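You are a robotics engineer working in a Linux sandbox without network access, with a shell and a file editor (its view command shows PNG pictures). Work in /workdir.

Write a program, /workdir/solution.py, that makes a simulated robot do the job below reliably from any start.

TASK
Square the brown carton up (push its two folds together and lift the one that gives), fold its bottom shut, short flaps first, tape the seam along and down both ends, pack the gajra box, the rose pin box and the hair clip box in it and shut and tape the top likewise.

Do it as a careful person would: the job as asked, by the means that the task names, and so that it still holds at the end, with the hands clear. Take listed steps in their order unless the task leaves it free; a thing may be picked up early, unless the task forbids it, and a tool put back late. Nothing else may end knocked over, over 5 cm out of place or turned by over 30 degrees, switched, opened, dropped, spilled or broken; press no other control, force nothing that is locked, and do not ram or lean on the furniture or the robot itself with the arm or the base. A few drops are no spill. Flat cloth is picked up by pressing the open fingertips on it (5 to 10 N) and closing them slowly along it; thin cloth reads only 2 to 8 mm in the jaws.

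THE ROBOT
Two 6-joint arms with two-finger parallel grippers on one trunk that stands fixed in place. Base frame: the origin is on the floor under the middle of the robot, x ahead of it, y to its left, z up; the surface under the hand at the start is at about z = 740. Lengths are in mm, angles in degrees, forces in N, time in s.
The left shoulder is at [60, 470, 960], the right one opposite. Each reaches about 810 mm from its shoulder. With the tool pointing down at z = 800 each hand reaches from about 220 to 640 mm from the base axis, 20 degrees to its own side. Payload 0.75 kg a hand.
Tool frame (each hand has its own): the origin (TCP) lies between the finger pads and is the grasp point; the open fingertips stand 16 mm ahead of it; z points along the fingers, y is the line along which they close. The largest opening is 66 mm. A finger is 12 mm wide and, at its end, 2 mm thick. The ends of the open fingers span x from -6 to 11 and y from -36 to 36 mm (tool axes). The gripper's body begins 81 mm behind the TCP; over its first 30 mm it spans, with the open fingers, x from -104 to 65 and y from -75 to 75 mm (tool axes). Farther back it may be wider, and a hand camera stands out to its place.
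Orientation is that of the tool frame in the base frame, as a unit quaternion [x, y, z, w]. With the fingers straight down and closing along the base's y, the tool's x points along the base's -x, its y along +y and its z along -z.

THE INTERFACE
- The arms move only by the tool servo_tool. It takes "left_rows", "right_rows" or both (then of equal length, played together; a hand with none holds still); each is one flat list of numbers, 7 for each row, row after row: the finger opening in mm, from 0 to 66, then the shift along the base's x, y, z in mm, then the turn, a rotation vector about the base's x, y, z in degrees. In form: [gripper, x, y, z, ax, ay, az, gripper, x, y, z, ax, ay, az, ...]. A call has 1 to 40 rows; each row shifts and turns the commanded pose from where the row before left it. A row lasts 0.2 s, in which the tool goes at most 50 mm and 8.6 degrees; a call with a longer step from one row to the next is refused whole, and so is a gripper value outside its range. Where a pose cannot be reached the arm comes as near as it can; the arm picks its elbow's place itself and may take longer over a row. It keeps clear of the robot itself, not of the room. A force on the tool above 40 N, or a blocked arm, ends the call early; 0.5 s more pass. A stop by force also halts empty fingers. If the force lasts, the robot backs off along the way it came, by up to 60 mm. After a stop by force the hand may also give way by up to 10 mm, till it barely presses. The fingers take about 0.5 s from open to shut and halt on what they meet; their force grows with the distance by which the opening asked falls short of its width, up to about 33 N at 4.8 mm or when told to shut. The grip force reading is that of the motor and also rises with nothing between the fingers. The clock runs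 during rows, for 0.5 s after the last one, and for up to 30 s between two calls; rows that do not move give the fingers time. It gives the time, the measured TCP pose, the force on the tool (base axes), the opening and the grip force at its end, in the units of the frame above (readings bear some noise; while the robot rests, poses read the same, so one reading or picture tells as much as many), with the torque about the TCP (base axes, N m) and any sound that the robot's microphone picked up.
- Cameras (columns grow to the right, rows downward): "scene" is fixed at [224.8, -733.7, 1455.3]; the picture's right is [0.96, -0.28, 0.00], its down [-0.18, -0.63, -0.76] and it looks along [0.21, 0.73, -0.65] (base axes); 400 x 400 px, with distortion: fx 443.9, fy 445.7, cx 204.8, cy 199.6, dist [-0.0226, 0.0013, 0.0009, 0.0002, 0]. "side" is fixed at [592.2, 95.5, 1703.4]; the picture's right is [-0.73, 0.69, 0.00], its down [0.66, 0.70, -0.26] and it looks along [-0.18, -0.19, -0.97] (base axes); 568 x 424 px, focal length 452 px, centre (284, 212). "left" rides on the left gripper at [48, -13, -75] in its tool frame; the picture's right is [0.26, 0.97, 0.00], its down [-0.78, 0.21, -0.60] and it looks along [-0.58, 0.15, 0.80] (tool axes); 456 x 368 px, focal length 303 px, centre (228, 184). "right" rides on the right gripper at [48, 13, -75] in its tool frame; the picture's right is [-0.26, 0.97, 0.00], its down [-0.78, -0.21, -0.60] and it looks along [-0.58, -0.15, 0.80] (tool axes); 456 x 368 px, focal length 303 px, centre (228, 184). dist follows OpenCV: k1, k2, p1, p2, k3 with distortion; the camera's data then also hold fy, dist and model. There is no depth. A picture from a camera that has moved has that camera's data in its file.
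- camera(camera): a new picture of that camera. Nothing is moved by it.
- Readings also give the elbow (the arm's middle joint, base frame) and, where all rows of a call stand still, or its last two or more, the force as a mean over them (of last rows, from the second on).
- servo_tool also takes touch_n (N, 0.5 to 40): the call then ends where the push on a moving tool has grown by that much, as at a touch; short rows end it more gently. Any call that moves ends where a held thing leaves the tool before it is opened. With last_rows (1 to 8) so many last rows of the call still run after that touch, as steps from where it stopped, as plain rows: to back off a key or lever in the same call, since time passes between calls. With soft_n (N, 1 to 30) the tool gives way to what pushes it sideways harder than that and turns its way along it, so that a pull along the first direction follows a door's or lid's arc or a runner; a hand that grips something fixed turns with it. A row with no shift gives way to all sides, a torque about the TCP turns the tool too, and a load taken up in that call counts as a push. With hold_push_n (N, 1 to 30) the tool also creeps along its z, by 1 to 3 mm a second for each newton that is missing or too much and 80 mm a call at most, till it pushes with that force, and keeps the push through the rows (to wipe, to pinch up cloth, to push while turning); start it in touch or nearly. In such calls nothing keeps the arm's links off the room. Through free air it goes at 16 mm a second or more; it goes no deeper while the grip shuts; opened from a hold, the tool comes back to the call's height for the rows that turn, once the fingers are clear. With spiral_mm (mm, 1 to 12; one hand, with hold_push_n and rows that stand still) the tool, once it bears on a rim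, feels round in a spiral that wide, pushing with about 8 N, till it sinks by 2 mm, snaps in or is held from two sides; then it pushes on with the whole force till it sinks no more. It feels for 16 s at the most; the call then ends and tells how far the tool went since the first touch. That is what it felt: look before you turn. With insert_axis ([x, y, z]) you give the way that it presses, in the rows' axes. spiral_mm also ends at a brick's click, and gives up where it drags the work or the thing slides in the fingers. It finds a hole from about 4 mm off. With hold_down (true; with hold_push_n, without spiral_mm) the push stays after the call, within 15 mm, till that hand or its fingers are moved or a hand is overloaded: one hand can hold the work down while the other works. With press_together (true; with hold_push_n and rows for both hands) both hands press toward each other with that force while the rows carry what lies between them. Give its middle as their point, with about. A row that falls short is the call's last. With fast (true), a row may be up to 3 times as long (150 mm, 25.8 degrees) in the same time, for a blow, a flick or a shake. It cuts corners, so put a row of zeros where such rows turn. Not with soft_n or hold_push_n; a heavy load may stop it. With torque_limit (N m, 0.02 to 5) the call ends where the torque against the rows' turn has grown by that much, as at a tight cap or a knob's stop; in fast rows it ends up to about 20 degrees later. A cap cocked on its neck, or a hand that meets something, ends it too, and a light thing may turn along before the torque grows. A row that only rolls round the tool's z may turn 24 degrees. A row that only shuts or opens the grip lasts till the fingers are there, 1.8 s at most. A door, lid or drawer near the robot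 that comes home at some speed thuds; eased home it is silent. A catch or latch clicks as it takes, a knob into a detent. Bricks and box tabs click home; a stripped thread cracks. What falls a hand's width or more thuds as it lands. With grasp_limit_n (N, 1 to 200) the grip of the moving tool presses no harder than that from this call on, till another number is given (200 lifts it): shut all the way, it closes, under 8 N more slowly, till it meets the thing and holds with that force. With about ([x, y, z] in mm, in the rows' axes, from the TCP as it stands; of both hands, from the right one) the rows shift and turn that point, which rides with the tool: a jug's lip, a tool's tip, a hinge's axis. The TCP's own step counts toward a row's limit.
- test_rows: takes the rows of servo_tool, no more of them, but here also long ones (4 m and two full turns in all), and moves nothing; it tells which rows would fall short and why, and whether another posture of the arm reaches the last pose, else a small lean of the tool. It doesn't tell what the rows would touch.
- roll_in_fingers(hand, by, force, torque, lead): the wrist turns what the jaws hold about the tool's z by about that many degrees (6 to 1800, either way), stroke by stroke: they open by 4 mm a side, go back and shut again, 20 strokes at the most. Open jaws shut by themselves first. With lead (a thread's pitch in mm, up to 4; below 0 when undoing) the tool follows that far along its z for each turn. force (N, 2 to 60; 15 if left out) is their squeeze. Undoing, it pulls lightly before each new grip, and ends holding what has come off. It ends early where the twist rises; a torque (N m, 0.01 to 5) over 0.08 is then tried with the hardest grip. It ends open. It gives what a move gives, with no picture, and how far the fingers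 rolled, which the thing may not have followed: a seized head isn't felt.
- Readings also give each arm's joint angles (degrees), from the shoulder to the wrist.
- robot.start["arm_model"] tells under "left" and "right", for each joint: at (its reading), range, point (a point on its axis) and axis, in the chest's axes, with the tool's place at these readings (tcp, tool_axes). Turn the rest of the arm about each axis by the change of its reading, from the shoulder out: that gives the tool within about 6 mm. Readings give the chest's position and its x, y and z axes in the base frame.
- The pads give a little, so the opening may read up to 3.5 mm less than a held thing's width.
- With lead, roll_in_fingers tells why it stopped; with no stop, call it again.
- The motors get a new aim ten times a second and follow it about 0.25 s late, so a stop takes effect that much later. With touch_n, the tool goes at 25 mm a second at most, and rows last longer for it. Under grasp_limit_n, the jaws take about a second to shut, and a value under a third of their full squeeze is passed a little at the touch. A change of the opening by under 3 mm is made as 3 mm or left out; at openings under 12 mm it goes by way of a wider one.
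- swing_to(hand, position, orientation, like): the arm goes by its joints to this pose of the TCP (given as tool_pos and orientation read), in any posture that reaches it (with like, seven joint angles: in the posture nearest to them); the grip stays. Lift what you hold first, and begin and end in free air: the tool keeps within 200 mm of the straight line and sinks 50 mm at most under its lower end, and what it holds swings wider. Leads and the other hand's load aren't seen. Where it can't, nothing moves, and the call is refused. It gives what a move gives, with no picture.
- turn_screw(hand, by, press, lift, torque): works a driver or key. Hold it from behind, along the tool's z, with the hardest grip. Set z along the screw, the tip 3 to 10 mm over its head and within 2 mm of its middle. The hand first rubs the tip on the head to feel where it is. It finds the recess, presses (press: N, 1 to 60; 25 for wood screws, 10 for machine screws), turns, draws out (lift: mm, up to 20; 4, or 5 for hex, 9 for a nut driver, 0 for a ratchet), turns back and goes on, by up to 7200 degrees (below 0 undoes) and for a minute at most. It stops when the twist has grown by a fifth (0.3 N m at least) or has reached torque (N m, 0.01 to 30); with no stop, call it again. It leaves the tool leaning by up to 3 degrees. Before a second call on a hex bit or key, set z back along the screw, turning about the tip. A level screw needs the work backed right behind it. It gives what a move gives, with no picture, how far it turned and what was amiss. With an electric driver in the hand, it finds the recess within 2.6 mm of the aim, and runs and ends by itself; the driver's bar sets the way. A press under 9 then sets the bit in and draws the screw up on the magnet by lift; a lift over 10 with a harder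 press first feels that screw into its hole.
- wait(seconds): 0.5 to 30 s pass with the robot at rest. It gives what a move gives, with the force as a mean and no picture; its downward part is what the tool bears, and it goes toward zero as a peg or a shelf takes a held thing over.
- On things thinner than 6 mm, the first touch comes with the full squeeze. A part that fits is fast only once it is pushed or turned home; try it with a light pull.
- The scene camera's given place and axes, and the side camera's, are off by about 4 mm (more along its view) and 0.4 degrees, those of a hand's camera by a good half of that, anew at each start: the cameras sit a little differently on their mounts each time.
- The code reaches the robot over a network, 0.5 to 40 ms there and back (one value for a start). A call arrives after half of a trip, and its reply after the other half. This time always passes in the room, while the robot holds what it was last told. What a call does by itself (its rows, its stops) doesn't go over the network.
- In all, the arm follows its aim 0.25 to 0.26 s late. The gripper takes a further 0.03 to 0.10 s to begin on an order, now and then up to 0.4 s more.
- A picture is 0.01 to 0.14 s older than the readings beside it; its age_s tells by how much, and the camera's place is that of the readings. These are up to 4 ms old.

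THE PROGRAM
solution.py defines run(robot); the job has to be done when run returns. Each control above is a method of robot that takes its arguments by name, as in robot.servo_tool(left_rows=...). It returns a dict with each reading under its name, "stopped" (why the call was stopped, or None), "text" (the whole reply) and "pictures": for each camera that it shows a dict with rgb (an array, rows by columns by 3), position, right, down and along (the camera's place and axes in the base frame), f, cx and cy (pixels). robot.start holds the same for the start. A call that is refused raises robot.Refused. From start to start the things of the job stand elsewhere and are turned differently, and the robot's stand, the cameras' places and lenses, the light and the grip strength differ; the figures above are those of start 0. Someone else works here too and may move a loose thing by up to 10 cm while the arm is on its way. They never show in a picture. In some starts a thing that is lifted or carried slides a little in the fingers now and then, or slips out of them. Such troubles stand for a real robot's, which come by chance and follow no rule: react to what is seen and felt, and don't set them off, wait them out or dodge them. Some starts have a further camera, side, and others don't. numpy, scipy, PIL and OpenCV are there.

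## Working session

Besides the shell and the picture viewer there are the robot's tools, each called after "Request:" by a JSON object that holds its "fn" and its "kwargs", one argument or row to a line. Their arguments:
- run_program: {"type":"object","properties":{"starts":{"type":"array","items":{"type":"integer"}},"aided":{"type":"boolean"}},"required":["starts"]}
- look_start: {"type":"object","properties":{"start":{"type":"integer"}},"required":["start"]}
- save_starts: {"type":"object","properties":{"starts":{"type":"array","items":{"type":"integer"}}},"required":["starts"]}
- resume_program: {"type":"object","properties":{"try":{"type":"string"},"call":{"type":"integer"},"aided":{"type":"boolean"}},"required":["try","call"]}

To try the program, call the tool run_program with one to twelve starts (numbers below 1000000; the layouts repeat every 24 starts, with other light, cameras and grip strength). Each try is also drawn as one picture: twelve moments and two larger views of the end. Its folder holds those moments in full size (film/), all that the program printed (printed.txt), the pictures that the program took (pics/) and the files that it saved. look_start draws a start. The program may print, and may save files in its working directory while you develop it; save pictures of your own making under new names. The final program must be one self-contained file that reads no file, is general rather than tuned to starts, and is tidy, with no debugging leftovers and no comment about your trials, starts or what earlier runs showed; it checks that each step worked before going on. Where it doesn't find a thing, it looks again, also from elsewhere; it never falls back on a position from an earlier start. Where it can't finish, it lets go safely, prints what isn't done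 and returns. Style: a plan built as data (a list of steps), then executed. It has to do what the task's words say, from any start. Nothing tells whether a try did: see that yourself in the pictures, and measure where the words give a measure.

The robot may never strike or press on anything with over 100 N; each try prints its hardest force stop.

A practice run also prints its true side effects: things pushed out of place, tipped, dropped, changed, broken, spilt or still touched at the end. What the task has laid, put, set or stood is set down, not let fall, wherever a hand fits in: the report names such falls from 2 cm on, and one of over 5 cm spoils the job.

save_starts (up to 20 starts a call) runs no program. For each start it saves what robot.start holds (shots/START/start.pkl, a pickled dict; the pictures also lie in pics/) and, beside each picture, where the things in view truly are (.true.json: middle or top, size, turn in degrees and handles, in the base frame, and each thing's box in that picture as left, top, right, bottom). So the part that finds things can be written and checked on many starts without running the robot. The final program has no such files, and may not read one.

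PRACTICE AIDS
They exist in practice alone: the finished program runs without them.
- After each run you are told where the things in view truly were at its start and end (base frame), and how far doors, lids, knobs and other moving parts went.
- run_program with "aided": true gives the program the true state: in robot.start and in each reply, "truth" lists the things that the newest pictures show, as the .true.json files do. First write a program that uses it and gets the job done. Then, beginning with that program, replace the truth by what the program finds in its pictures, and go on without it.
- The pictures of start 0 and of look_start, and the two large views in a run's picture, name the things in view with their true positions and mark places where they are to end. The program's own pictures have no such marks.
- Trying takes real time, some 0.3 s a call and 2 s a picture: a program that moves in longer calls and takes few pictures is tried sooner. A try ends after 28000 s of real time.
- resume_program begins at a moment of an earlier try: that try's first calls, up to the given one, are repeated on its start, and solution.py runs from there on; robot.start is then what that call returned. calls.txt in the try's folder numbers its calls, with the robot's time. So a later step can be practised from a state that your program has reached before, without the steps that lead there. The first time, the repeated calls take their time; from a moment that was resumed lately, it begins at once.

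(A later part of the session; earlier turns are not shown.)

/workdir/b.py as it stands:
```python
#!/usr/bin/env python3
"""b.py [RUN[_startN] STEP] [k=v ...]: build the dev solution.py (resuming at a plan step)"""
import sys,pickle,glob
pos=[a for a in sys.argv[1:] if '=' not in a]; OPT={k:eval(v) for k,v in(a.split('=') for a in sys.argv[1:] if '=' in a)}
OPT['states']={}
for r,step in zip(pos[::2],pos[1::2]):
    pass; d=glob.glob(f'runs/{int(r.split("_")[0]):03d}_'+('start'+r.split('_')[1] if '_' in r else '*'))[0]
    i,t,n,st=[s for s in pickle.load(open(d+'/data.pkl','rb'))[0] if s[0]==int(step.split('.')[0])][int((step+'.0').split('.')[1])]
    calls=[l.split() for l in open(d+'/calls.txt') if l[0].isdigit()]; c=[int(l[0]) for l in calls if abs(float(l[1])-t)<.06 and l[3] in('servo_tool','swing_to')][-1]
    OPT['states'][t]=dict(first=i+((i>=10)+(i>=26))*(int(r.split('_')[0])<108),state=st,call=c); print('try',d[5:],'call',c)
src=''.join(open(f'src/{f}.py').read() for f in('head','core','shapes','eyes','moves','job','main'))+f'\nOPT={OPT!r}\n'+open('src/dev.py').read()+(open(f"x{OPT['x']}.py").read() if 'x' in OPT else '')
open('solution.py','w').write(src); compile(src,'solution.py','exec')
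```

```bash
cd /workdir && sed -n 420,800p src/job.py
```

```text
            squeeze((2, 6), (2, 0))

        roll, pitch = self.pick("left", [(abs(pitch) / 5, [stop(0, 0, roll, pitch).shifted(Z * z - e * 14) for z in (60, 5)],
                                         (roll, pitch)) for roll in (1, -1) for pitch in (0, 8, 16)], "the fold", carton)
        first = {"left": stop(0, 0, roll, pitch).shifted(-e * 16, 0, -Z * 2),
                 "right": lifter(carton.shear - 2, 0).shifted(e * 22 - Z, 60, -Z * 3)}
        for hand in HANDS:
            self.go(hand, first[hand].shifted(Z * 50, first[hand].grip))
        self.confirm(carton)
        self.must(**{hand: touch_down(way) for hand, way in first.items()}, step=8, rest=1)
        height, table = 3 * (carton.shear < 10), rig.pose("right")[0][2]
        if carton.shear < 10 and not any(gives_way(table + crease) for crease in (8, 9.5, 6.5, 8.5)):
            raise Trouble("the flat carton does not give")
        squeeze((26, 11), (35, 10), (50, 7), (70, 5), (85, 4), (100, 4))
        rig.move(right=rig.goal["right"], rest=10)
        self.must(right=[lifter(85, 0, 3), lifter(70, 0, 3), lifter(70, 0, 8).shifted(e * 45), lifter(70, 0, 70).shifted(e * 50)],
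                  left=[stop(100, 0, roll, pitch)] * 3 + [stop(60, 0, roll, pitch).shifted(Z * 60 - e * 50)], step=7)
        self.carton = replace(carton, shear=55)
        self.carton.x, self.carton.y, _ = fold + e * (100 + WIDTH / 2 * cos(55))
        self.rest()
        if not self.find_carton("shear").is_open():
            raise Trouble("the carton did not open")

    def stand_up(self):
        """Pinches the upper wall through the open end and turns the carton up onto its top flaps."""
        carton, goal, options = self.carton, self.square_spot(), []
        if carton.stance != "lying":
            return
        hinge, axes = wall_frame(carton)
        e, _, k = axes.T
        for along, turn, roll in product((0, -25, -50), (0, -12, -24, 12), (1, -1)):
            R = tool(rot(Z, turn) @ -k, Z * roll)
            held = Way(hinge + e * along - k * 6 + Z * CARD / 2, R)
            ways = [Way(held.tip - R[:, 2] * back + Z * up, rot(np.cross(Z, R[:, 2]), tilt) @ R, 64)
                    for back, up, tilt in ((100, 6, 40), (62, 0, 31), (0, 0, 7))]
            pose = carried(held, (hinge, axes))
            middle, last = carton.frame()[0], goal.frame()[0]
            for f, height in ((0, 25), (0.2, 62), (0.45, 45), (0.75, 35), (1, 18), (1, 0)):
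                A = slerp(axes, wall_frame(goal)[1], f)
                centre = middle + (last - middle) * min(1, f / 0.45) + Z * height
                ways.append(pose(centre + A @ axes.T @ (hinge - middle), A))
            options.append((abs(along) / 12 + abs(turn) / 6, ways, ways))
        ways = self.pick("right", options, "the carton's open end", carton)
        self.go("right", ways[0])
        self.confirm(carton)
        self.must(right=ways[1:3], step=10, rest=1)
        self.pinch("right")
        self.carton = goal
        self.must(right=ways[3:], step=10, turn=4, rest=2)

    def bend_square(self):
        """While the right hand holds a long wall, the left one pushes the carton past square, so that it stays so."""
        if self.rig.width("right") > 12:
            if abs(self.carton.shear - 90) < 8:
                return
            self.carry(self.square_spot(), self.hold_right_flap(self.square_spot(), -6))
            self.rest("right")
            self.hold_right_flap(self.find_carton("shear"), -6)
        held = self.rig.goal["right"]
        for reach in (140, 146, 150, 150):
            carton = self.find_carton("shear")
            if carton.shear > 85:
                break
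            hinge, axes = wall_frame(carton)
            e, n, _ = axes.T
            corner = (hinge - e * LENGTH / 2) * vec(1, 1, 0) + Z * 850
            options = []
            for turn, tilt, roll in product((0, -15, 15, -30), (58, 50, 66), (0, 180)):
                R, ways = leaning(rot(Z, turn) @ e, tilt) @ rot(Z, roll), []
                for angle in np.linspace(carton.shear, reach, 6):
                    s = e * cos(angle) + n * sin(angle)
                    out = np.cross(Z, s)
                    ways.append(Way(corner - s * 110 + out * (CARD + 5), R, 0, -out * np.interp(angle, (70, 130), (3, 8))))
                ways = [ways[0].shifted(-e * 45, 0)] + ways
                options.append((abs(turn) / 10 + abs(tilt - 58) / 4, ways, ways))
            ways = self.pick("left", options, "the short wall", carton)
            self.go("left", ways[0])
            self.must(left=ways[1:], step=5, rest=20)
            self.must(left=[way.shifted(0) for way in ways[-2::-1]], step=10)
            self.must(right=[held.shifted(Z * 12)] * 5 + [held], step=4, rest=1)
            self.carton = replace(carton, shear=86)
            self.carton.x, self.carton.y, _ = hinge - (e * cos(86) + n * sin(86)) * WIDTH / 2
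            self.rest("left")
        if abs(carton.shear - 90) > 12:
            raise Trouble("the carton does not stay square")
        self.carry(self.fold_spot(), held)
        self.rest("right")

    def carry(self, goal, held, lift=14):
        """Takes the pinched carton to a place, either way round, and lets go."""
        pose, options = carried(held, (self.carton.at(), rot(Z, self.carton.yaw))), []
        for turn in wrap(goal.yaw - self.carton.yaw + vec(0, 180)):
            ways = [pose(self.carton.at() + (goal.at() - self.carton.at()) * f + Z * lift,
                         rot(Z, self.carton.yaw + turn * f)) for f in np.linspace(0, 1, 5)]
            ways.append(ways[-1].shifted(-Z * (lift + 1)))
            options.append((abs(turn) / 10, ways, ways))
        self.must(right=self.pick("right", options, "the carton's next place", self.carton), step=10, turn=4, rest=1)
        self.release("right", 45)
        self.back_off("right", 100)
        self.carton = replace(self.carton, x=goal.x, y=goal.y, yaw=goal.yaw)

    def hold_right_flap(self, goal, height):
        """Pinches the right long flap from above, down to this height over its crease, ready to carry it to a place."""
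        carton, options = self.carton, []
        hinge, out = carton.hinge("right")
        for roll in (1, -1):
            way = Way(hinge + out * CARD / 2 + Z * height, tool(-Z, out * roll), 45)
            last = carried(way, (carton.at(), rot(Z, carton.yaw)))(goal.at(), rot(Z, goal.yaw))
            options.append((0, [way.shifted(Z * (92 - height), 45), way, last], way))
        way = self.pick("right", options, "the long flap", carton)
        self.go("right", way.shifted(Z * (92 - height), 45))
        self.confirm(carton)
        self.must(right=way, step=12)
        self.pinch("right")
        return way

    def bring_to(self, goal):
        """Slides the standing carton to a place."""
        for attempt in range(3):
            if self.find_carton().apart(goal) < 25:
                return
            self.carry(goal, self.hold_right_flap(goal, 22), 4 if self.packed else 12)
            self.rest("right")
        raise Trouble("the carton does not get to its place")

    # ------------------------------------------------------------ the flaps

    def fold_short_flap(self, side):
        """Bends the flap in by its top, then opens the fingers so that the outer one presses it past flat."""
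        now = getattr(self.carton, side)
        if now >= 70:
            return
        self.bring_to(self.pack_spot() if self.packed else self.fold_spot())
        carton = self.carton
        hinge, out = carton.hinge(side)
        axis = np.cross(out, Z)

        def at(R, angle, radius, tilt, gap, opening=None):
            bent, tilted, share = rot(axis, angle), rot(axis, tilt), min(angle / 30, 1)
            tip = hinge - R[:, 0] * 22 + bent @ (Z * radius + out * CARD) - tilted @ out * gap / 2 - Z * 5 * share
            return Way(tip, tilted @ R, gap if opening is None else opening, -Z * 4 * share)

        def bending(radius):
            return [(angle, radius, angle, CARD, 0) for angle in (15, 30, 45, 55) if angle > now]

        pressing = [(57, 42, 53, 14), (60, 42, 50, 18), (63, 42, 43, 26), (66, 41, 35, 34), (69, 40, 27, 46),
                    (90, 37, 22, 46), (100, 35, 10, 46), (110, 35, 0, 46), (120, 38, 0, 46), (132, 44, 0, 46)]
        leaving = [(90, 36, 0, 46), (50, 75, 0, 46), (20, 115, 0, 46)]
        rolls = [tool(-Z, out * roll) for roll in (1, -1)]
        R = self.pick("right", [(0, [at(R, *step) for step in bending(42) + pressing + leaving], R) for R in rolls],
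                      "a short flap", carton)
        self.go("right", at(R, now, 92, now, CARD, 55).shifted(0, 55))
        self.confirm(carton)
        self.must(right=at(R, now, 42, now, CARD, 55).shifted(0, 55), step=12)
        self.pinch("right", surely=self.attempt < 2 and not now)
        radius = 42 + np.clip(self.rig.lag("right")[2], -14, 0)
        self.rig.move(right=[at(R, *step) for step in bending(radius)], step=4, turn=4, rest=1)
        setattr(self.carton, side, 35)
        self.must(right=[at(R, *step) for step in pressing], step=4, turn=4, rest=15)
        if self.rig.lag("right")[2] > 14:
            raise Trouble("the flap has jammed")
        self.must(right=[at(R, *step).shifted(0) for step in leaving], step=10)
        self.rest("right")
        if (carton.at() - self.find_carton().at()) @ out > 20 and not now:
            raise Trouble("the carton has slid away")
        setattr(self.carton, side, 70)

    def shut_long_flaps(self):
        """The right hand holds the short flaps down while the left one bends its long flap over them. Then the right
        hand pushes the other one shut, and the left one ends up holding both."""
        if self.is_taped():
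            return
        fresh = self.carton.right < 25 or (self.find_flaps().right < 25 and not self.taped)
        if fresh:
            self.bring_to(self.seam_spot())
        rig, carton = self.rig, self.carton
        hinge, o = carton.hinge("left")
        t, middle = az(carton.yaw), carton.at(z=hinge[2])
        R = tool(-Z * cos(60) - t * sin(60), o)

        def side(angle, opening=0, back=0, force=3):
            bent, share = rot(np.cross(o, Z), angle), np.clip(angle / 30, 0, 1)
            tip = hinge + bent @ (t * 55 + Z * 32 + o * CARD / 2 - R[:, 2] * back) - Z * 3 * share
            return Way(tip, rot(np.cross(o, Z), max(angle, -12)) @ R, opening, -Z * force * share - o * max(force - 3, 0))

        def pusher(angle, force=0, off=0):
            normal = -o * cos(angle) + Z * sin(angle)
            tip = middle - o * WIDTH / 2 - t * 3 + (Z * cos(angle) + o * sin(angle)) * 50 + normal * (7 + off)
            return Way(tip, leaning(o, 35) @ HALF_TURN, 66, -normal * force)

        def straddle(height, across, force):
            return Way(middle + t * 78 + Z * (4 + height) + o * across, leaning(-t, 28), 66, -Z * force)

        def bend_both():
            presser = Way(middle - o * 10 - Z * 20, leaning(o, 15) @ HALF_TURN, 66)
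            above = presser.shifted(-presser.R[:, 2] * 105, 66)
            self.go("right", above)
            self.go("left", side(carton.left, 44, 68).shifted(Z * 35, 44))
            self.confirm(carton)
            self.must(left=side(carton.left, 44, 68), step=10)
            self.must(right=presser, left=side(carton.left, 44), step=10, rest=1)
            if abs(carton.left) > 15:
                self.must(left=[side(angle, 24) for angle in np.linspace(carton.left, 0, 5)], step=5, turn=4)
            self.pinch("left")
            carton.left = 15
            self.must(left=[side(angle) for angle in (0, 10, 20, 30, 40, 52)], step=5, turn=4, rest=1)
            if rig.width("left") > 18:
                carton.near = carton.far = 35
                raise Trouble("the long flap has jammed on a short one")
            self.must(right=[above, pusher(0, 0, 30).shifted(Z * 50), pusher(0, 0, 25)], step=15)
            self.must(right=[pusher(0), pusher(0, 6), pusher(20, 8), pusher(35, 9)],
                      left=[side(52), side(52, force=7), side(52, force=8)], step=6)
            carton.right = 45
            self.must(right=[pusher(45, 9), pusher(60, 10), pusher(78, 11), pusher(93, 12)],
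                      left=[side(38, force=force) for force in (8, 7, 5, 3)], step=6, turn=4, rest=2)
            self.must(left=[side(46), side(54)], step=5, turn=4, rest=8)
            rig.move(left=side(50, 22, force=0), rest=2)
            self.must(left=[side(48, 22, 70, 0).shifted(Z * up) for up in (6, 56)], step=14)

        if fresh:
            bend_both()
        else:
            self.go("right", pusher(93, 0, 75).shifted(-o * 12, 66))
            self.must(right=[pusher(93, 0, 30).shifted(-o * 12), pusher(93, 12)], step=6, rest=2)
            self.go("left", straddle(90, 50, 0))
        self.must(left=[straddle(90, 50, 0), straddle(58, 50, 0)], step=14)
        self.must(left=[straddle(54, 26, 2), straddle(43, 14, 4), straddle(32, 3, 6), straddle(17, -3, 9),
                        straddle(0, -2, 13), straddle(0, 0, 15)], step=6, rest=2)
        self.must(right=[pusher(93, 0, 40).shifted(-o * 20), pusher(93, 0, 90).shifted(-o * 130)], step=15)
        self.carton = replace(carton, near=90, far=90, left=90, right=90)
        self.rest("right")
        seen = self.find_flaps()
        if min(seen.left, seen.right) < 50:
            self.carton.right = 45
            raise Trouble("a long flap is still open")
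        self.carton = replace(seen, left=90, right=90)
        self.find_carton()

    # ------------------------------------------------------------ the tape

    def is_taped(self):
        return self.taped >= set(self.carton.tape())

    def free_spot(self):
        """The middle of the table's bare part."""
        return vec(self.front + 185, min(self.edge - 525, -305), TABLE)

    def handle_gun(self, gun, options):
        """Grips the fallen gun and moves it, by the easiest of (cost, grip, first part, second part) options."""
        def approach(way):
            return way.shifted(-way.R[:, 2] * 70, way.grip)

        def rated(cost, way, first, second):
            ways = [approach(way), way, *first]
            cost -= 4 * min(clearance(ways, [plate, *self.leaflet.blocks()]) - 10, 0)
            cost -= min(margin("right", [approach(second[-1])]), 0) / 2
            return cost, ways, (way, first, second)

        plate = self.furniture[1]
        options = [rated(*option) for option in options]
        way, first, second = self.pick("right", options, "the fallen gun", gun, plate, self.leaflet)
        self.go("right", approach(way))
        self.must(right=way, step=6, rest=1)
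        self.rig.move(right=way.shifted(0, 0), rest=7, options={"grasp_limit_n": 20})
        if self.rig.width("right") > 14:
            self.must(right=first, step=12, turn=4)
            self.glide("right", [joints("right", second[0].tip, second[0].R)], 0, GUN_WEIGHT)
            self.must(right=second, step=10, turn=4, rest=2)
        self.release("right", 60)
        self.back_off("right", 80)
        self.rest("right")

    def hoists(self, gun):
        """Ways to lift the gun by its handle's end, so that it hangs in the fingers, and to lay it in its place."""
        def raised(gun, angle, up, *grip):
            pad = gun.at(141 - 266 * cos(angle), -18 * cos(gun.roll), TABLE + 29 + up + 266 * sin(angle))
            return handle_grip(pad, gun.yaw, *grip)

        for cost, roll, tilt, side in HANDLE_GRIPS:
            lift = [with_gun(raised(gun, angle, up, roll, max(tilt * share, angle / 2 - 45), side * share))
                    for angle, share, up in ((25, 1, 0), (55, 0.7, 0), (85, 0.4, 0), (85, 0.4, 45))]
            lay = [with_gun(raised(self.gun_home, angle, up, roll + gun.roll, angle / 2.5))
                   for angle, up in ((85, 50), (82, 6), (68, 4), (50, 0), (25, 0), (0, 4))]
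            yield cost + 3 * (roll != gun.roll), raised(gun, 0, 0, roll, tilt, side), lift, lay

    def drags(self, gun):
        """Ways to drag the gun to the bare part of the table, and to tip it over there if it stands on its tape."""
        shift = self.free_spot() - Y * 40 - gun.at(-20)
        for (along, opening), (cost, roll, tilt, side) in product(((-95, 60), (-76, 60), (-120, 60), (-66, 38)), HANDLE_GRIPS):
            pad = gun.point(along, -18, 0)
            way = handle_grip(pad, gun.yaw, roll, tilt, side).shifted(0, opening)
            last = handle_grip(pad + shift + Z * 4, gun.yaw, roll, tilt, side + 55 * (gun.roll == 90))
            path = [with_gun(step) for step in (way.shifted(Z * 12), way.shifted(shift + Z * 12), last)]
            yield 100 - opening + cost + max(self.edge - 750 - pad[1], 0) / 3, way, path, path[-1:]

    def fetch_gun(self):
        """Sets the gun right where a fall has left it with the wrong side up, out of easy reach or at the table's end."""
        for attempt in range(5 if self.gun_home else 0):
            gun = self.find_gun()
            way = gun_grip(gun)
            handy = gun.at(-125)[1] > self.edge - 775 and ease("right", [way, way.shifted(Z * 40)], self.obstacles(gun)[1:])
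            if handy and not gun.roll:
                return
            self.handle_gun(gun, [*self.drags(gun), *(self.hoists(gun) if handy and gun.roll == 180 else ())])

    def lift_gun(self):
        """Grips the handle from above, the hand's small camera toward the nose, and lifts the gun."""
        gun = self.find_gun()
        way, self.gun_home = gun_grip(gun), self.gun_home or gun
        self.go("right", way.shifted(Z * 70, 55))
        self.confirm(gun)
        self.must(right=touch_down(way), step=10)
        self.rig.grip("right", 0, 5)
        if not 14 < self.rig.width("right") < 28 or gun.roll:
            raise Trouble("the fingers did not get the gun's handle")
        self.held["right"] = (gun,)
        self.must(right=with_gun(way.shifted(Z * 160)), step=12)

    def carry_gun(self, tip, R):
        gun = self.held["right"][0]
        self.go("right", Way(tip, R, 0, GUN_WEIGHT), [self.gun], in_hand(gun, gun_grip(gun)))

    def turning(self):
        """Postures, low over the bare part of the table, in which the right arm turns the gun nose down. The straight
        wrist lies between the middle two."""
        spot = (self.free_spot() - SHOULDER["right"])[:2]
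        waist, out = azimuth(spot), (np.linalg.norm(spot) - 495) / 5.2
        return [vec(waist, out + 13, 96 - out, 0, 45, 0), vec(waist, out, 113 - out, 0, 21, 0),
                vec(waist, out, 113 - out, 0, -21, 0), vec(waist - 12, out + 6, 120 - out, -42, -66, 28)]

    def take_gun(self):
        """Lifts the gun, turns it nose down and eases the grip for a moment, so that it hangs straight."""
        turning = self.turning()
        self.lift_gun()
        self.carry_gun(*chain("right", turning[0])[:2])
        self.glide("right", turning[1:2], 0, GUN_WEIGHT)
        self.rig.swing("right", turning[2], GUN_WEIGHT)
        self.glide("right", turning[3:], 0, GUN_WEIGHT)
        for squeeze in (12, 200):
            self.must(right=self.rig.goal["right"], rest=5, options={"grasp_limit_n": squeeze})
        if self.rig.width("right") < 12:
            raise Trouble("the gun has slipped out")

    def put_gun(self):
        way, turning = gun_grip(self.gun_home), self.turning()
        if self.rig.q["right"][4] < 0:
            self.glide("right", turning[:1:-1], 0, GUN_WEIGHT)
            self.rig.swing("right", turning[1], GUN_WEIGHT)
            self.glide("right", turning[:1], 0, GUN_WEIGHT)
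        self.carry_gun(way.tip + Z * 160, way.R)
        self.must(right=[way.shifted(Z * 25, 0, GUN_WEIGHT), way.shifted(0, 0)], step=8, rest=2)
        self.release("right", 55)
        self.back_off("right", 80)
        self.rest("right")

    def roller(self, along, height, lean, aside=0, skew=0, swing=0, push=0):
        """The waypoint that puts the gun's roller over the seam, along and above its middle. Skew turns the gun about
        the vertical, and swing turns its nose to the left about the seam."""
        carton, t = self.carton, az(self.carton.yaw)
        G = rot(t, -swing) @ rot(Z, skew) @ gun_axes(t, lean)
        place = carton.at(along, aside, carton.top() + height)
        return Way(place + G @ self.gun_hold.tip, G @ self.gun_hold.R, 0, GUN_WEIGHT + push)

    def comfort(self, places, **pose):
        """Up to 10 where the roller gets through these places with the arm off its limits and the gun off the things."""
        ways, gun = [self.roller(*place, **pose) for place in places], self.held["right"][0]
        room = clearance(ways, self.furniture + self.leaflet.blocks(), load=in_hand(gun, gun_grip(gun)))
        return min(margin("right", [self.rig.goal["right"].toward(ways[0], 0.3), *ways], self.rig.q["right"]), room - 4, 10)

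    def aim_gun(self, find):
        """The gun pivots in the fingers, so where its roller is has to be seen."""
        for height in (45, 32, 32, 32):
            self.must(right=self.roller(-70, height, 15), step=12, turn=4, rest=1, free=0.7)
            expected = Nose(*self.carton.at(-70)[:2], self.carton.yaw, self.carton.top() + height, 15)
            nose = find(expected)
            if nose and abs(nose.swing - nose.aside / 3.3) < 9:
                G, (tip, R) = replace(nose, swing=nose.aside / 3.3).axes(), self.rig.pose("right")
                self.gun_hold = Way(G.T @ (tip - nose.at(0, nose.aside, nose.z)), G.T @ R, self.rig.width("right"))
                if height < 40 and max(abs(nose.aside), abs(nose.z - expected.z)) < 8:
                    break
        if self.gun_hold.grip is None:
```

```bash
cd /workdir && sed -n 800,1120p src/job.py
```

```text
        if self.gun_hold.grip is None:
            raise Trouble("the gun's roller is not to be seen over the seam")

    def roll(self, *places, step=12, **pose):
        """Takes the roller through places given as along, height and lean."""
        self.must(right=[self.roller(*place, **pose) for place in places], step=step, turn=4, rest=1)

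    def pry(self):
        """How far the gun has pried the fingers open."""
        return self.rig.width("right") - self.gun_hold.grip

    def roll_top(self, first, last, aside):
        """Presses the roller on the seam and draws it along. The touch also tells how far the gun has slid in the
        fingers. Returns how often the tape unrolled."""
        rig, way = self.rig, np.sign(last - first)
        lean, height, touches = 12 + 11 * way, ROLLER, []
        pose = max((dict(aside=aside, skew=skew, swing=swing) for skew in (0, 6, 12) for swing in (0, 4, 8, 12)),
                   key=lambda pose: min(self.comfort([(first, 36, 12), (first, 12, lean), (last, 12, lean), (last, 36, lean)], **pose), 5)
                   - pose["skew"] / 12 - pose["swing"] / 3)
        self.roll((first, 36, 12), **pose)
        rig.heard = ""
        for along in (first, first, *np.linspace(first, last, 1 + abs(last - first) // 20)):
            moving = along != first
            if moving and not rig.rips():
                last = first
                break
            self.roll((along, height, lean if moving else 12), step=6, push=az(self.carton.yaw) * 2 * way * moving - Z * 7.5, **pose)
            touches.append(height + rig.lag("right")[2])
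            height += 0.7 * np.clip(rig.lag("right")[2], -10, 10)
            if self.pry() > 4.5 or height < -7:
                self.roll((first, height, lean), (first, 36, lean), **pose)
                raise Trouble("the gun has caught on the carton")
        self.roll((last, 36, lean), **pose)
        self.gun_hold.tip[0] -= np.median(touches[2:]) - ROLLER
        self.felt = True
        return rig.rips()

    def roll_wall(self, end, aside, start, rips):
        """Presses the roller on a short wall, so far below its edge, and draws it down until the tape has unrolled so
        often. The gun gives way by prying the fingers open, which a twist of the hand makes up for.
        Returns whether the tape did unroll."""
        rig, out, offset = self.rig, az(self.carton.yaw) * end, np.zeros(3)
        poses = product((54, 60, 66, 72), (0, -6, 6, -12, 12)) if end > 0 else product((-12, -20, -28, -36), (9,))
        lean, swing = max(poses, key=lambda pose: abs(pose[0]) / 6 - abs(pose[1]) / 8 + self.comfort(
            [(end * 136, 36, pose[0]), (end * 136, -48, pose[0]), (end * 110, -48, pose[0])], swing=pose[1]))

        def press(along, height, force):
            way = self.roller(end * along, height, lean, aside, swing=swing, push=-out * force)
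            twist = np.interp(self.pry(), (0, 1, 2, 7), (0, 5, 9, 20)) + 0.6 * force
            self.must(right=Way(way.tip + offset, rot(np.cross(Z, out), twist) @ way.R, 0, way.push), step=6, turn=3, rest=1)
            miss = rig.pose("right")[0] - way.tip
            offset[:] = at_most(offset - 0.7 * (miss - out * (miss @ out)), 12)
            if miss @ out < -20:
                raise Trouble("the roller has missed the wall")

        self.roll((end * 136, 36, lean), (end * 136, start, lean), aside=aside, swing=swing)
        press(124, start, 0)
        rig.heard, self.felt, height, force = "", False, start, 0
        while not rig.rips() and force < 7 and self.pry() < 1 + rips:
            height, force = height - 0.5, force + max(0.5, 0.3 * (6 - force))
            press(116, height, force)
        while 0 < rig.rips() < rips and height > start - 44:
            height, force = height - 6, max(force + 0.25, 4.3)
            press(116, height, force)
        self.roll((end * 136, height, lean), (end * 136, 36, lean), step=8, aside=aside, swing=swing)
        return rig.rips() >= rips

    def tape_wall(self, end, aside, start):
        """Tapes over an edge and down the wall. On the far one, it goes back to the edge to go on from there."""
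        if not self.felt and not self.roll_top(end * 66, end * 88, aside):
            return False
        done = self.roll_wall(end, aside - 5 * end, start, 3)
        if done and "seam" not in self.taped:
            self.roll_wall(end, aside - 5 * end, start, 1)
        return done

    def until_taped(self, part, stroke):
        """Repeats a stroke until it works, more to one side or the other, and on a wall from higher or lower."""
        for aside, start in ((0, -6), (-10, -3), (12, -9), (-25, -6), (27, -6)):
            if part not in self.taped and stroke(self.aside + aside, start):
                self.aside, self.taped = self.aside + aside, self.taped | {part}
        if part not in self.taped:
            raise Trouble(f"the tape does not stick to the {part}")

    def tack_seam(self):
        """Tapes a patch over the seam, so that the left hand can go over to holding the carton from the side."""
        if self.is_taped():
            return
        rig, find = self.rig, self.eyes.sight_along(self.carton)
        self.take_gun()
        self.gun_hold = Way(vec(-185, 33, -18), rot(Y, -8) @ DOWN @ HALF_TURN)
        ready = self.roller(-70, 60, 15)
        self.glide("right", [joints("right", ready.tip, ready.R, rig.q["right"])], 0, GUN_WEIGHT)
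        self.aim_gun(find)
        self.aside = -6
        self.until_taped("patch", lambda aside, _: self.roll_top(-10, -90, aside) >= 4)
        self.roll((-145, 75, -5))
        self.must(left=rig.goal["left"].shifted(Z * 50), step=12)
        self.rest("left")
        hinge, o = self.find_carton().hinge("left")
        hold = Way(hinge + Z * CARD - o * 16, leaning(-o, 52), 50)
        self.go("left", hold.shifted(Z * 35, 50))
        self.must(left=[hold, hold.shifted(0, 50, -Z * 6), hold.shifted(0, 50, -Z * 18)], step=4, rest=2)

    def tape_seam(self):
        if self.is_taped():
            return
        self.find_carton(hands=["left"])
        self.until_taped("far wall", lambda aside, start: self.tape_wall(-1, aside, start))
        self.until_taped("seam", lambda aside, _: self.roll_top(-84, 96, aside) >= 9)
        self.until_taped("near wall", lambda aside, start: self.tape_wall(1, aside, start))
        self.roll((0, 60, 15), swing=max((0, 8, 16), key=lambda swing: self.comfort([(0, 60, 15)], swing=swing)))

    def end_taping(self):
        if "right" in self.held:
            self.must(left=self.rig.goal["left"].shifted(Z * 60 + self.carton.hinge("left")[1] * 30), step=12)
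            self.put_gun()
            self.rest("left")
        for tolerance in (36, 48, 70, 100):
            self.fetch_gun()
            if self.find_gun().apart(self.gun_home) < tolerance:
                return
            self.lift_gun()
            self.put_gun()
        raise Trouble("the gun does not get back to its place")

    def look_at_wall(self, side, turn):
        """Pictures of a short wall from the right hand's camera, from about so far round."""
        (hinge, out), options = self.carton.hinge(side), []
        for heading, rise, roll in product(range(-60, 61, 20), (35, 45, 55), range(0, 360, 30)):
            sight = -rot(Z, heading) @ out * cos(rise) - Z * sin(rise)
            way = viewpoint("right", hinge - Z * 20, tool(sight, az(roll)) @ tool(SIGHT["right"], Y).T, 280)
            twist = np.abs(joints("right", way.tip, way.R)[[3, 5]]).sum()
            options.append((abs(heading - turn) / 5 + rise / 10 + twist / 30, [way, way.shifted(-Z * 15, 66)], way))
        way = choose("right", options, self.obstacles())
        if way is None:
            return []
        self.go("right", way)
        self.rig.move(right=self.rig.goal["right"], free=0.1)
        return [self.eyes.view("right")]

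    def check_tape(self):
        """Looks for gaps in the tape, and once more from elsewhere if there seem to be any."""
        carton, views = self.find_carton(), self.eyes.views()

        def is_bare(place):
            normal, least = (Z, 0.2) if place[2] == carton.top() else (level(place - carton.at()), 0.09)
            stripes = [view.stripe(place, az(carton.yaw + 90)) for view in views if unit(view.origin - place) @ normal > 0.25]
            return max((stripe for stripe in stripes if stripe is not None), default=1) < least

        for turn in (0, -50):
            views += self.look_at_wall("far", turn) + self.look_at_wall("near", -turn)
            gaps = [part for part, places in carton.tape().items() if any(map(is_bare, places))]
            if not gaps:
                break
        self.rest("right")
        self.gaps += gaps
        self.taped -= {part for part in gaps if self.gaps.count(part) < 3}
        if not self.is_taped():
            raise Trouble("the tape has a gap on the " + " and the ".join(gaps))
        for part in gaps:
            print(f"Perhaps not done: the tape on the {part}.")

    # ------------------------------------------------------------ turning over and packing

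    def push_aside(self):
        """Pushes the shut carton to the right, where both hands get at its long walls."""
        def beside(carton, gap):
            o = carton.hinge("left")[1]
            return Way(carton.at(z=850) + o * (78 + gap), leaning(-o, 50), 66)

        spot = self.fold_spot(-110)
        for attempt in range(4):
            carton = self.find_carton()
            room = carton.at(0, WIDTH / 2 + HAND)[0] - SHOULDER["right"][0]
            if carton.stance == "upright" or carton.y < spot.y + 25 and (room > 210 or carton.y < spot.y - 35):
                return
            distance = max(carton.y - spot.y, 35)
            yaw = min(carton.yaw + distance / 4, 178 + max(345 - carton.x, 0) / 3)
            x, y, _ = carton.at() + az((carton.yaw + yaw) / 2 + 90) * distance
            goal = replace(carton, x=x, y=y, yaw=yaw)
            self.go("left", beside(carton, 25))
            self.must(left=[beside(carton, 0), beside(goal, 0), beside(goal, 30)], step=6)
            self.carton = goal
            self.rest("left")
        raise Trouble("the carton does not slide")

    def turn_over(self):
        """Clamps the long walls between both hands and rolls the carton over."""
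        carton, goal = self.carton, self.fold_spot()
        if carton.stance == "upright":
            return
        o, middle, height = carton.hinge("left")[1], carton.at(z=829), 826
        shift = (goal.at() - carton.at()) * vec(1, 0, 0)
        best = (-np.inf, None)
        for way_round, rolls in product((1, -1), product((1, -1), repeat=2)):
            paths = {}
            for hand, side, roll in zip(HANDS, (1, -1), rolls):
                def at(gap, force, z, angle, f=0):
                    tip = (middle + shift * f + o * side * (WIDTH / 2 + CARD + gap)) * vec(1, 1, 0) + Z * z
                    return Way(tip, rot(o, angle * way_round) @ tool(-o * side, Z * roll), 22, -o * side * force)
                paths[hand] = ([at(22, 0, 829, 0), at(0, 8, 829, 0), at(0, 8, 865, 0)]
                               + [at(0, 8, 895, angle, angle / 180) for angle in range(20, 161, 20)]
                               + [at(0, 8, 865, 180, 1), at(0, 8, height, 180, 1), at(25, 0, height, 180, 1)])
            play = sum(min(margin(hand, path), clearance(path, self.obstacles(carton)[1:]), 20) for hand, path in paths.items())
            best = max(best, (play, paths), key=lambda option: option[0])
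        paths = best[1]
        for hand in HANDS:
            self.go(hand, paths[hand][0])
        self.confirm(carton)
        self.must(**{hand: path[1] for hand, path in paths.items()}, step=4, rest=3)
        self.must(**{hand: path[2:-1] for hand, path in paths.items()}, step=8, turn=5, rest=2)
        self.carton, self.taped, self.gaps = Carton(goal.x, carton.y, carton.yaw, "upright", 90), set(), []
        self.must(**{hand: path[-1] for hand, path in paths.items()}, step=3, rest=1)
        self.rest()
        self.find_carton()

    def bend_left_flap(self, tilts, stroke, leave):
        """Strokes the left flap with the left fingertips. The stroke and the way back are given outward and upward
        from the crease, the stroke with its push."""
        (hinge, o), options = self.carton.hinge("left"), []
        for turn, tilt in product((0, 15, 30, -15), tilts):
            R = leaning(rot(Z, turn) @ -o, tilt)
            ways = [Way(hinge + o * a + Z * b, R, 0, o * c + Z * d) for a, b, c, d in stroke]
            options.append((abs(turn) / 10 + abs(tilt - tilts[0]) / 5, ways, ways))
        ways = self.pick("left", options, "the long flap", self.carton)
        self.go("left", ways[0])
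        self.must(left=ways[1:], step=5, rest=15)
        self.must(left=[Way(hinge + o * a + Z * b, ways[0].R) for a, b in leave], step=10)

    def open_flap(self):
        """Bends the left long flap outward to make room for the hand."""
        self.find_carton()
        hold = self.hold_right_flap(self.pack_spot(), -8)
        self.bend_left_flap((35, 45, 25), ((-15, 95, 0, 0), (-25, 50, 0, 0), (5, 42, 2, 0), (30, 28, 2, -2),
                                           (42, 5, 0, -4), (42, -18, 0, -4)), ((42, 27), (42, 82)))
        self.carton.left = -60
        self.rest("left")
        self.carry(self.pack_spot(), hold)
        self.rest("right")
        if self.find_carton("left").left > -35:
            raise Trouble("the long flap does not stay open")

    def raise_flap(self):
        """Pushes the left long flap back up against the folded short ones."""
        if self.carton.left >= -35:
            return
        self.find_carton()
        hold = self.hold_right_flap(self.seam_spot(), 15)
        self.bend_left_flap((65, 55), ((110, -15, 0, 0), (52, -12, 0, 0), (50, 12, -1, 1), (35, 36, -2, 1),
                                       (5, 48, -3, 0), (-12, 48, -4, 0)), ((30, 48), (85, 55)))
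        self.carton.left = -15
        self.rest("left")
        self.carry(self.seam_spot(), hold, 4)
        self.rest("right")
        if self.find_carton("left").left < -35:
            raise Trouble("the long flap does not stay up")

    def hand_over(self, name):
        """The left hand sets a box down beside the carton, where the right one can grip it."""
        self.bring_to(self.pack_spot())
        for attempt in range(4):
            if name in self.boxes and self.carton.blocks()[0].distance(self.find_box(name).at(z=800)) < -20:
                self.packed.append(self.boxes.pop(name))
            if name not in self.boxes:
                return
            others = self.obstacles(self.boxes[name])
            if choose("right", self.packing_grips(self.boxes[name]), others):
                return
            box, grip = self.take_box("left", name, self.grips)
            options = []
            for x, inside, yaw in product(np.arange(30, 200, 15), (15, 30, 45, 70), range(0, 360, 20)):
                y = SHOULDER["right"][1] + np.sqrt((597 - inside)**2 - (self.front + x - SHOULDER["right"][0])**2)
                spot = replace(box, x=self.front + x, y=y, yaw=yaw)
                if self.is_free(spot, others[2:], 12):
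                    value = max(ease("right", [way.shifted(shift, 66) for shift in (X * 8, Y * 8, -Y * 12)], others)
                                for _, (_, way), _ in self.packing_grips(spot))
                    way = box_grip(spot, **grip)
                    options.append((2 * (24 - value), [way.shifted(Z * 50, 66), way.shifted(0, 66)], spot))
            self.put_box("left", choose("left", options, others) or box, grip)
            self.rest("left")
        raise Trouble(f"the {name} does not get to the right hand")

    def pack(self, name, slot):
        """Puts a box in crosswise. At the carton's ends the hand has to tilt."""
        if name not in self.boxes:
            return
        carton = self.find_carton()
        box, grip = self.take_box("right", name, self.packing_grips)
        t, o = az(carton.yaw), carton.hinge("left")[1]
        upright = box_grip(replace(box, x=carton.x, y=carton.y, yaw=azimuth(o), foot=TABLE + 2 * CARD), **grip)
        seat = Way(upright.tip + t * 57 * slot + Z * (10 * abs(slot) + 3) + o * ((WIDTH - box.size[0]) / 4 - 9),
                   rot(np.cross(Z, t), -25 * slot) @ upright.R)
        up = seat.R[:, 2] / seat.R[2, 2]
        ways = [seat.shifted(up * height + o * across)
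                for height, across in ((185, 24), (145, 24), (105, 0), (50, 0), (30, 0), (15, 0), (0, 0))]
        self.go("right", ways[0], [self.boxes[name]], in_hand(box, box_grip(box, **grip)))
        self.confirm(carton)
        for part in (ways[1:4], ways[4:5], ways[5:6]):
            self.must(right=part, step=7, rest=1)
            if self.rig.lag("right")[2] > 4 and self.rig.force("right")[2] > 7:
                raise Trouble(f"the {name} does not go down into the carton")
        self.must(right=ways[6], step=6, rest=1)
        if abs(self.rig.width("right") - box.size[1]) > 7:
            raise Trouble(f"the {name} has slipped out")
        self.release("right", min(box.size[1] + 12, 66))
        self.packed.append(self.boxes.pop(name))
        self.must(right=[way.shifted(0) for way in ways[3::-1]], step=12)
        self.rest("right")

    def packing_grips(self, box):
        for turn in (0, 180):
            turned, grip = replace(box, yaw=box.yaw + turn), dict(tilt=0, along=12, side=0, depth=15)
            way = box_grip(turned, **grip)
            yield 0, [way.shifted(Z * 50, 66), way.shifted(0, 66)], (turned, grip)
```

```bash
cd /workdir && cat src/dev.py && ./b.py cap=5 cap1=3 && cat t53.py t54.py t43.py
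```

```text
import pickle, builtins, traceback, time, json
np.set_printoptions(precision=0,suppress=True,linewidth=200)
_LOG=open('log.txt','a')
def print(*a,**k): builtins.print(*a,file=_LOG,flush=True,**k)
TRUTH={}; SHOTS=[]; SNAPS=[]; OPT=globals().get('OPT',{})
class Spy:
    def __init__(s,robot): s.r=robot; s.start=robot.start; s.Refused=robot.Refused; s.last=robot.start; s.n=OPT.get('call',0); s.take(robot.start)
    def take(s,r):
        for t in r.get('truth',[]): TRUTH[t['name']]=t; t['n']=s.n
        if 'left_tool_pos' in r: s.last=r
        for k in r:
            if 'out of reach' in k: print('   SHORT',k[:5],r[k][:130])
        if r.get('heard') and (OPT.get('verbose') or set(r['heard'].split(', '))-{'rip','snap'}): print('   HEARD',r['heard'].replace(', ',' '))
        if r.get('stopped'): print('   STOPPED',r['stopped'][:110])
        return r
    def __getattr__(s,name):
        if name.startswith('__'): raise AttributeError(name)
        def f(**kw):
            s.n+=1; r=s.take(getattr(s.r,name)(**kw))
            if name=='camera': SHOTS.append((s.n,kw['camera'],{k:v for k,v in s.last.items() if k not in('text','pictures','arm_model','truth')},dict(TRUTH)))
            return r
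        return f
def true_carton(like):
    T=TRUTH
    if 'brown carton left wall' not in T or 'brown carton back wall' not in T: return None
    L,B=T['brown carton left wall'],T['brown carton back wall']; e=vec(*B['centre'])-vec(*B['pivot']); k=vec(*L['axis']); a=L['now']
    pl=vec(*L['pivot']); pb=vec(*B['pivot']); e=unit(e); c=2*vec(*L['centre'])-pl; s=unit(vec(*L['centre'])-pl)
    F=T.get('brown carton'); m=(vec(*F['centre'])+vec(*B['centre']))/2 if F and F.get('n')==B.get('n') else vec(*B['centre'])+(vec(*L['centre'])-pl)*np.sign((vec(*L['centre'])-pb)@(vec(*L['centre'])-pl))
    yaw=like.yaw+wrap(azimuth(e)-like.yaw,180); out=replace(like,x=m[0],y=m[1],yaw=yaw,shear=a if like.stance!='upright' else 180-a); out.z=m[2]; out.tilt=np.degrees(np.arccos(abs(k[2])))
    if like.stance!='lying':
        for n in('front','back','left','right'):
            f=T.get(f"brown carton {n} {'top' if like.stance=='upright' else 'bottom'} flap")
            if f: d=vec(*f['pivot'])-m; setattr(out,SIDES[int(round((azimuth(d)-yaw)/90))%4],f['now'])
    return out
def cs(c): return f"{c.x:.0f},{c.y:.0f},{c.yaw:.0f} sh{c.shear:.0f}"+(f" f{c.near:.0f},{c.right:.0f},{c.far:.0f},{c.left:.0f}" if c.stance!='lying' else '')
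def truegun(R):
    from scipy.optimize import least_squares
    g=TRUTH['red tape gun']; cc=vec(*g['centre']); d=cc-vec(*g['handles'][0]); G0=R@HALF_TURN@DOWN
    G=rmat(least_squares(lambda w:np.r_[rmat(w)@G0@vec(93.7,17.8,0)-d,(np.degrees(np.arccos((rmat(w)@G0)[2,2]))-g['tilt'])*1.5,.3*w@G0[:,0]],vec(0,0,0)).x)@G0
    return cc+G@vec(141.5,-50.5,0),G,G0
def status(job):
    rig=job.rig; o=f"[{rig.reading['time_s']:.0f}|{rig.robot.n}]"
    for h in HANDS:
        p,R=rig.pose(h)
        if h in job.rests and np.linalg.norm(p-job.rests[h].tip)<30: continue
        if h not in OPT.get('hands',HANDS): continue
        o+=f" {h[0].upper()}{p.round().astype(int)} e{(p-rig.goal[h].tip).round().astype(int)} F{rig.force(h).round().astype(int)} g{rig.width(h):.1f}"+(f" lag{lag:.0f}" if (lag:=np.linalg.norm(rig.sent[h][0]-p+R[:,2]*TIP))>25 else '')
    c=job.carton and true_carton(job.carton)
    if c: o+=' T '+cs(c)+(f' tilt{c.tilt:.0f}' if 1.5<c.tilt<88.5 else '')
    g=TRUTH.get('red tape gun')
    if g and g['tilt']>25 and job.carton:
        r,G,G0=truegun(rig.pose('right')[1]); r=r-c.at(z=c.top()); t=az(c.yaw)
        o+=f" roller{vec(r@t,r@az(c.yaw-90),r[2])} lean{np.degrees(np.arctan2(-G[:,0]@t,-G[2,0])):.0f} sw{np.degrees(np.arcsin(G[:,0]@np.cross(t,Z))):.0f} tw{np.degrees(np.arcsin(G[:,2]@t)):.0f} rel{rvec(G.T@G0)} in{(rig.pose('right')[0]-truegun(rig.pose('right')[1])[0])@G}"
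    return o.replace('[ ','[').replace('  ',' ').replace('  ',' ')
def wrap_method(cls,name,after):
    f=getattr(cls,name)
    def g(s,*a,**k):
        r=f(s,*a,**k); after(s,r,*a,**k); return r
    setattr(cls,name,g)
def _fc(s,r,*a,**k):
    c=true_carton(r)
    if c and (OPT.get('all') or r.apart(c)>8 or abs(r.shear-c.shear)>6 or max(abs(r.left-c.left),abs(r.right-c.right))>15): print(f"  carton {cs(r)} err {r.x-c.x:.0f},{r.y-c.y:.0f},{r.yaw-c.yaw:.0f} T {cs(c)}")
def _th(name,r,tag):
    t=TRUTH.get(name)
    if t and r and not OPT.get('all') and np.hypot(r.x-t['centre'][0],r.y-t['centre'][1])+abs(wrap(r.yaw-t['yaw'],180))<7: return
    if t and r: print(f"  {tag} {name[:5]} {r.x:.0f},{r.y:.0f},{r.yaw:.0f} err {r.x-t['centre'][0]:.0f},{r.y-t['centre'][1]:.0f},{wrap(r.yaw-t['yaw'],180):.0f}")
    else: print(' ',tag,name,r and (round(r.x),round(r.y),round(r.yaw)))
wrap_method(Job,'find_carton',_fc)
wrap_method(Job,'find_flaps',_fc)
wrap_method(Job,'find_stance',lambda s,r:_fc(s,s.carton))
def _hm(s,thing):
    match=Match(s.views(),thing,100); share,area=match.share(thing); d=match.climb(thing,8,2,pull=2).apart(thing)
    if share<.6 or d>8: print(f'  moved? {type(thing).__name__} share {share:.2f} area {area:.0f} d {d:.0f}')
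    return area>1200 and (share<0.3 or d>15)
Eyes.has_moved=_hm
wrap_method(Job,'find_box',lambda s,r,n,*a:_th(n,r,'box'))
wrap_method(Job,'find_gun',lambda s,r,*a:_th('red tape gun',r,'gun'))
wrap_method(Eyes,'close_look',lambda s,r,h,t:_th(getattr(t,'name','red tape gun'),r,'close '+h))
def _cal(s,r):
    print(f"  table {s.front:.0f},{s.edge:.0f} leaflet {s.leaflet.x:.0f},{s.leaflet.y:.0f} carton {cs(s.carton)} T {cs(true_carton(s.carton)) if true_carton(s.carton) else ''}",*[np.array2string(v,precision=1) for v in [*s.rig.zero.values()]])
wrap_method(Job,'take_stock',lambda s,r,v:_cal(s,r))
JOB=[]; NT=[]; STEP=[0]
for _n in('roll_top','roll_wall'): wrap_method(Job,_n,lambda s,r,*a,n=_n:print(' ',n,*[round(x) for x in a],'rips',r,s.rig.heard.replace('rip','R').replace('snap','S').replace(', ',''),f'g{s.rig.width("right"):.0f}'))
def _pic(s,r,*p,**k):
    if OPT.get('wp') and len(p)==2 and p[0][:2]==(136,36): [s.rig.robot.camera(camera=c) for c in s.eyes.fixed]
wrap_method(Job,'roll',_pic)
_sa=Eyes.sight_along
def _sight(s,c):
    f=_sa(s,c)
    def g(n):
        r=f(n); print('  nose',r and f'{r.aside:.0f},{r.z-n.z:.0f} sw{r.swing:.0f}',status(JOB[0]).split(' T ')[-1]); return r
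    return g
Eyes.sight_along=_sight
_TR=open('trace.txt','w')
def _mv(s,r,**k):
    import sys
    f=sys._getframe(2); names=[]
    while f and len(names)<2:
        if f.f_code.co_name not in('g','f','must','_checked','shift','<lambda>','execute'): names.append(f.f_code.co_name)
        f=f.f_back
    builtins.print(STEP[-1],'<'.join(names),status(JOB[0]),s.reading.get('heard',''),s.stop[:60],file=_TR,flush=True)
    if (OPT.get('verbose') or STEP[-1] in OPT.get('vs',())) and not k.get('free'):
        if OPT.get('verbose',0)>1: s.robot.camera(camera=OPT.get('cam','side'))
        print('  ',status(JOB[0]))
wrap_method(Rig,'move',_mv)
_move=Rig.move
def _checked(s,**kw):
    for h in HANDS:
        if h in kw and not kw.get('free'):
            ws=kw[h] if isinstance(kw[h],list) else [kw[h]]; mg=margin(h,[s.goal[h]]+ws,s.q[h])
            if mg<0: print('   margin',h,ws[-1].tip.round(),s.q[h].round(),'->',joints(h,ws[-1].tip,ws[-1].R,s.q[h]).round(),round(mg))
    return _move(s,**kw)
Rig.move=_checked
_st=View.stripe; STR={}
def _stripe(v,p,a):
    r=_st(v,p,a)
    if r is not None: k=tuple(p.round()); STR[k]=max(STR.get(k,0),r)
    return r
View.stripe=_stripe
_ct=Job.check_tape
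def check_tape(s):
    STR.clear(); s.gaps+=list(s.carton.tape())*3*OPT.get('once',0)
    try: _ct(s)
    finally: print('  stripes',*[[int(100*STR.get(tuple(p.round()),-.01)) for p in ps] for ps in s.carton.tape().values()])
SEALING[-1]=(check_tape,)
def flat(o):
    if isinstance(o,(Job,Rig,Eyes,Way,Block,Thing)): return ('@',type(o).__name__,{k:flat(v) for k,v in o.__dict__.items() if k not in('robot','reading','first') and not(k=='rig' and isinstance(o,Eyes))})
    if isinstance(o,dict): return {k:flat(v) for k,v in o.items()}
    if isinstance(o,(list,tuple)): return [flat(v) for v in o]
    return o
def unflat(o):
    if isinstance(o,tuple) and len(o)==3 and isinstance(o[0],str) and o[0]=='@':
        x=object.__new__(globals()[o[1]]); x.__dict__.update({k:unflat(v) for k,v in o[2].items()}); return x
    if isinstance(o,dict): return {k:unflat(v) for k,v in o.items()}
    if isinstance(o,list): return [unflat(v) for v in o]
    return o
def upgrade(job):
    e=job.eyes
    if 'doubt' in e.__dict__:
        e.brown={k:v['carton'] for k,v in e.__dict__.pop('doubt').items()}; e.decoys=np.zeros((0,4,3))
        if job.leaflet: e.set_decoys([],job.leaflet.faces(),[quad(vec(job.front+x,job.edge-y,TABLE),X*50,Y*50) for x,y in product(range(50,600,100),(860,960,1060))])
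def run(robot):
    import zlib
    if OPT.get('states'): OPT.update(OPT['states'][min(OPT['states'],key=lambda t:abs(t-robot.start['time_s']))])
    spy=Spy(robot); job=Job(spy); first=OPT.get('first',0); t0=time.time()
    if 'state' in OPT:
        st,T=pickle.loads(zlib.decompress(OPT['state'])); old=unflat(st); TRUTH.update(T)
        for k in('rig','eyes'): getattr(job,k).__dict__.update(old.__dict__.pop(k).__dict__)
        job.__dict__.update(old.__dict__); upgrade(job)
    JOB.append(job); i=-1; LAST=OPT.get('last',first+OPT.get('n',99)-1)
    class Done(Exception): pass
    def snap(i): SNAPS.append((i,spy.last['time_s'],spy.n,zlib.compress(pickle.dumps((flat(job),TRUTH)))))
    skip=[first]
    def logged(i,action):
        def f(job,*a):
            if i<skip[0]: return
            skip[0]=0; snap(i); STEP.append(i)
            if i>LAST: raise Done
            print(f'== {i} {action.__name__} {" ".join(str(x)[:5] for x in a)} {status(job)}')
            try: action(job,*a)
            except (Trouble,spy.Refused) as e:
                tb=traceback.extract_tb(e.__traceback__); print('!! TROUBLE',[f'{t.name}:{t.lineno}' for t in tb][1:][-4:])
                spy.camera(camera=job.eyes.fixed[-1]); print('  ',status(job))
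                NT.append(i)
                if OPT.get('plain') or len(NT)>=OPT.get('cap',4) or NT.count(i)>=OPT.get('cap1',3): raise RuntimeError(str(e))
                raise
        return f
    try:
        for name,steps in PLAN:
            mine=[]
            for action,*a in steps: i+=1; mine.append((logged(i,action),*a))
            if not execute(job,name,mine): print('!! GAVE UP',name); break
        else: snap(i+1); print('== END',status(job))
    except Done: print('== PAUSE',status(job))
    except Exception as e:
        tb=traceback.extract_tb(e.__traceback__); print('!! FAILED',repr(e),[f'{t.name}:{t.lineno}' for t in tb][-5:])
        for c in job.eyes.fixed: spy.camera(camera=c)
        print(status(job))
    print(f'real {time.time()-t0:.0f}s')
    pickle.dump((SNAPS,SHOTS),open('data.pkl','wb'))
import re,sys,glob
# lateral s / pivot rel[1] / pry width at first and last contact of each stroke
for d in sorted(glob.glob(f'runs/{sys.argv[1]}_*')):
    if sys.argv[2:] and d.split('start')[1] not in sys.argv[2:]: continue
    out=[];cur=[];kind=None;step=None
    def flush():
        if cur: a,b=cur[0],cur[-1]; out.append(f"{kind}[s{a[0]:.0f}>{b[0]:.0f} p{a[1]:.0f}>{b[1]:.0f} g{a[2]:.1f}+{b[2]-a[2]:.1f} {''.join(c[3] for c in cur)}]")
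        cur.clear()
    for l in open(d+'/trace.txt'):
        w=l.split()
        m=re.search(r'R\[.*? g([\d.]+).*roller\[(.*?)\] lean.*rel\[(.*?)\] in\[.*?\](.*)',l)
        if w[0]!=step and w[0] in('12','30'): flush(); out.append(f"\n{d.split('start')[1]}/{w[0]}")
        step=w[0]
        if not m or w[0] not in('12','13','30','31'): continue
        a,s,h=[float(x) for x in m[2].split()]
        k=('near' if a>0 else 'far') if w[1].startswith('press') else 'top' if w[1].endswith('_top') and h<16 else None
        if k!=kind: flush(); kind=k
        if k: cur.append((s,float(m[3].split()[1]),float(m[1]),''.join(x[0].upper() for x in re.findall('rip|snap',m[4]))))
    flush(); print(' '.join(out)[1:900])
exec(open('off.py').read())
# stripe values per cell, drawn on unrolled walls; prints the seam's
rows=[]; ALL=[]
for run in sys.argv[1:]:
 for tag,job,feed in jobs(run,15,33):
    ks=[k for k,x in enumerate(feed.SH) if k>=feed.i and x[0]<=feed.end]; rk=[k for k in ks if feed.SH[k][1]=='right']
    if len(rk)<2: continue
    c=job.find_carton(); views=job.eyes.views()
    for k in rk[:2]: feed.i=k; views.append(job.eyes.view('right'))
    def vals(p): return [v.stripe(p,az(c.yaw+90)) if p[2]==c.top() or unit(v.origin-p)@level(p-c.at())>.25 else None for v in views]
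    T={k:[vals(p) for p in ps] for k,ps in c.tape().items()}; best=lambda s:int(100*max([x for x in s if x is not None],default=-.99)); ims=[]
    for v,end,part in zip(views[-2:],(-1,1),('far wall','near wall')):
        a=np.arange(-50,50); d=np.arange(-10,70)
        g=np.array([[c.at(end*(103.5+min(dd,0)),aa,c.top()-max(dd,0)) for aa in a] for dd in d])
        im=v.sample(v.lens['rgb'],g).astype(float); im=np.clip(im*150/np.median(im[25:,:,0]),0,255).astype(np.uint8)
        for j,s in enumerate(T[part]): cv2.putText(im,str(best(s)),(0,25+20*j),0,.4,(255,255,255))
        ims.append(im)
    im=np.hstack(ims+[ims[0][:,:6]*0]); im=np.vstack([im[:12]*0,im]); cv2.putText(im,tag[4:]+f"  seam {min(map(best,T['seam']))}",(2,10),0,.4,(255,255,255)); rows.append(im)
L=rows; L+=[L[0]*0]*(-len(L)%8)
Image.fromarray(np.vstack([np.hstack(L[i:i+8]) for i in range(0,len(L),8)])).save('m.png')
exec(open('off.py').read())
for d in sorted(glob.glob(f'runs/{sys.argv[1]}_*')):
    SN,SH=pickle.load(open(d+'/data.pkl','rb'))
    for i,t,n,st in SN:
        if i==24:
            j,T=pickle.loads(zlib.decompress(st)); job=unflat(j); TRUTH.clear(); TRUTH.update(T); c=true_carton(job.carton); o=[]
            for b in ('gajra box','rose pin box','hair clip box'):
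                p=vec(*T[b]['centre'])-c.at(); o.append(f"{b[:4]} {p@az(c.yaw):.0f},{p@az(c.yaw+90):.0f},{p[2]-BOXES[b][2]/2:.0f} y{wrap(T[b]['yaw']-c.yaw-90,180):.0f} t{T[b].get('tilt',0):.0f}"+('' if n-T[b]['n']<6 else f" old{n-T[b]['n']}"))
            print(d[14:],' | '.join(o))
```

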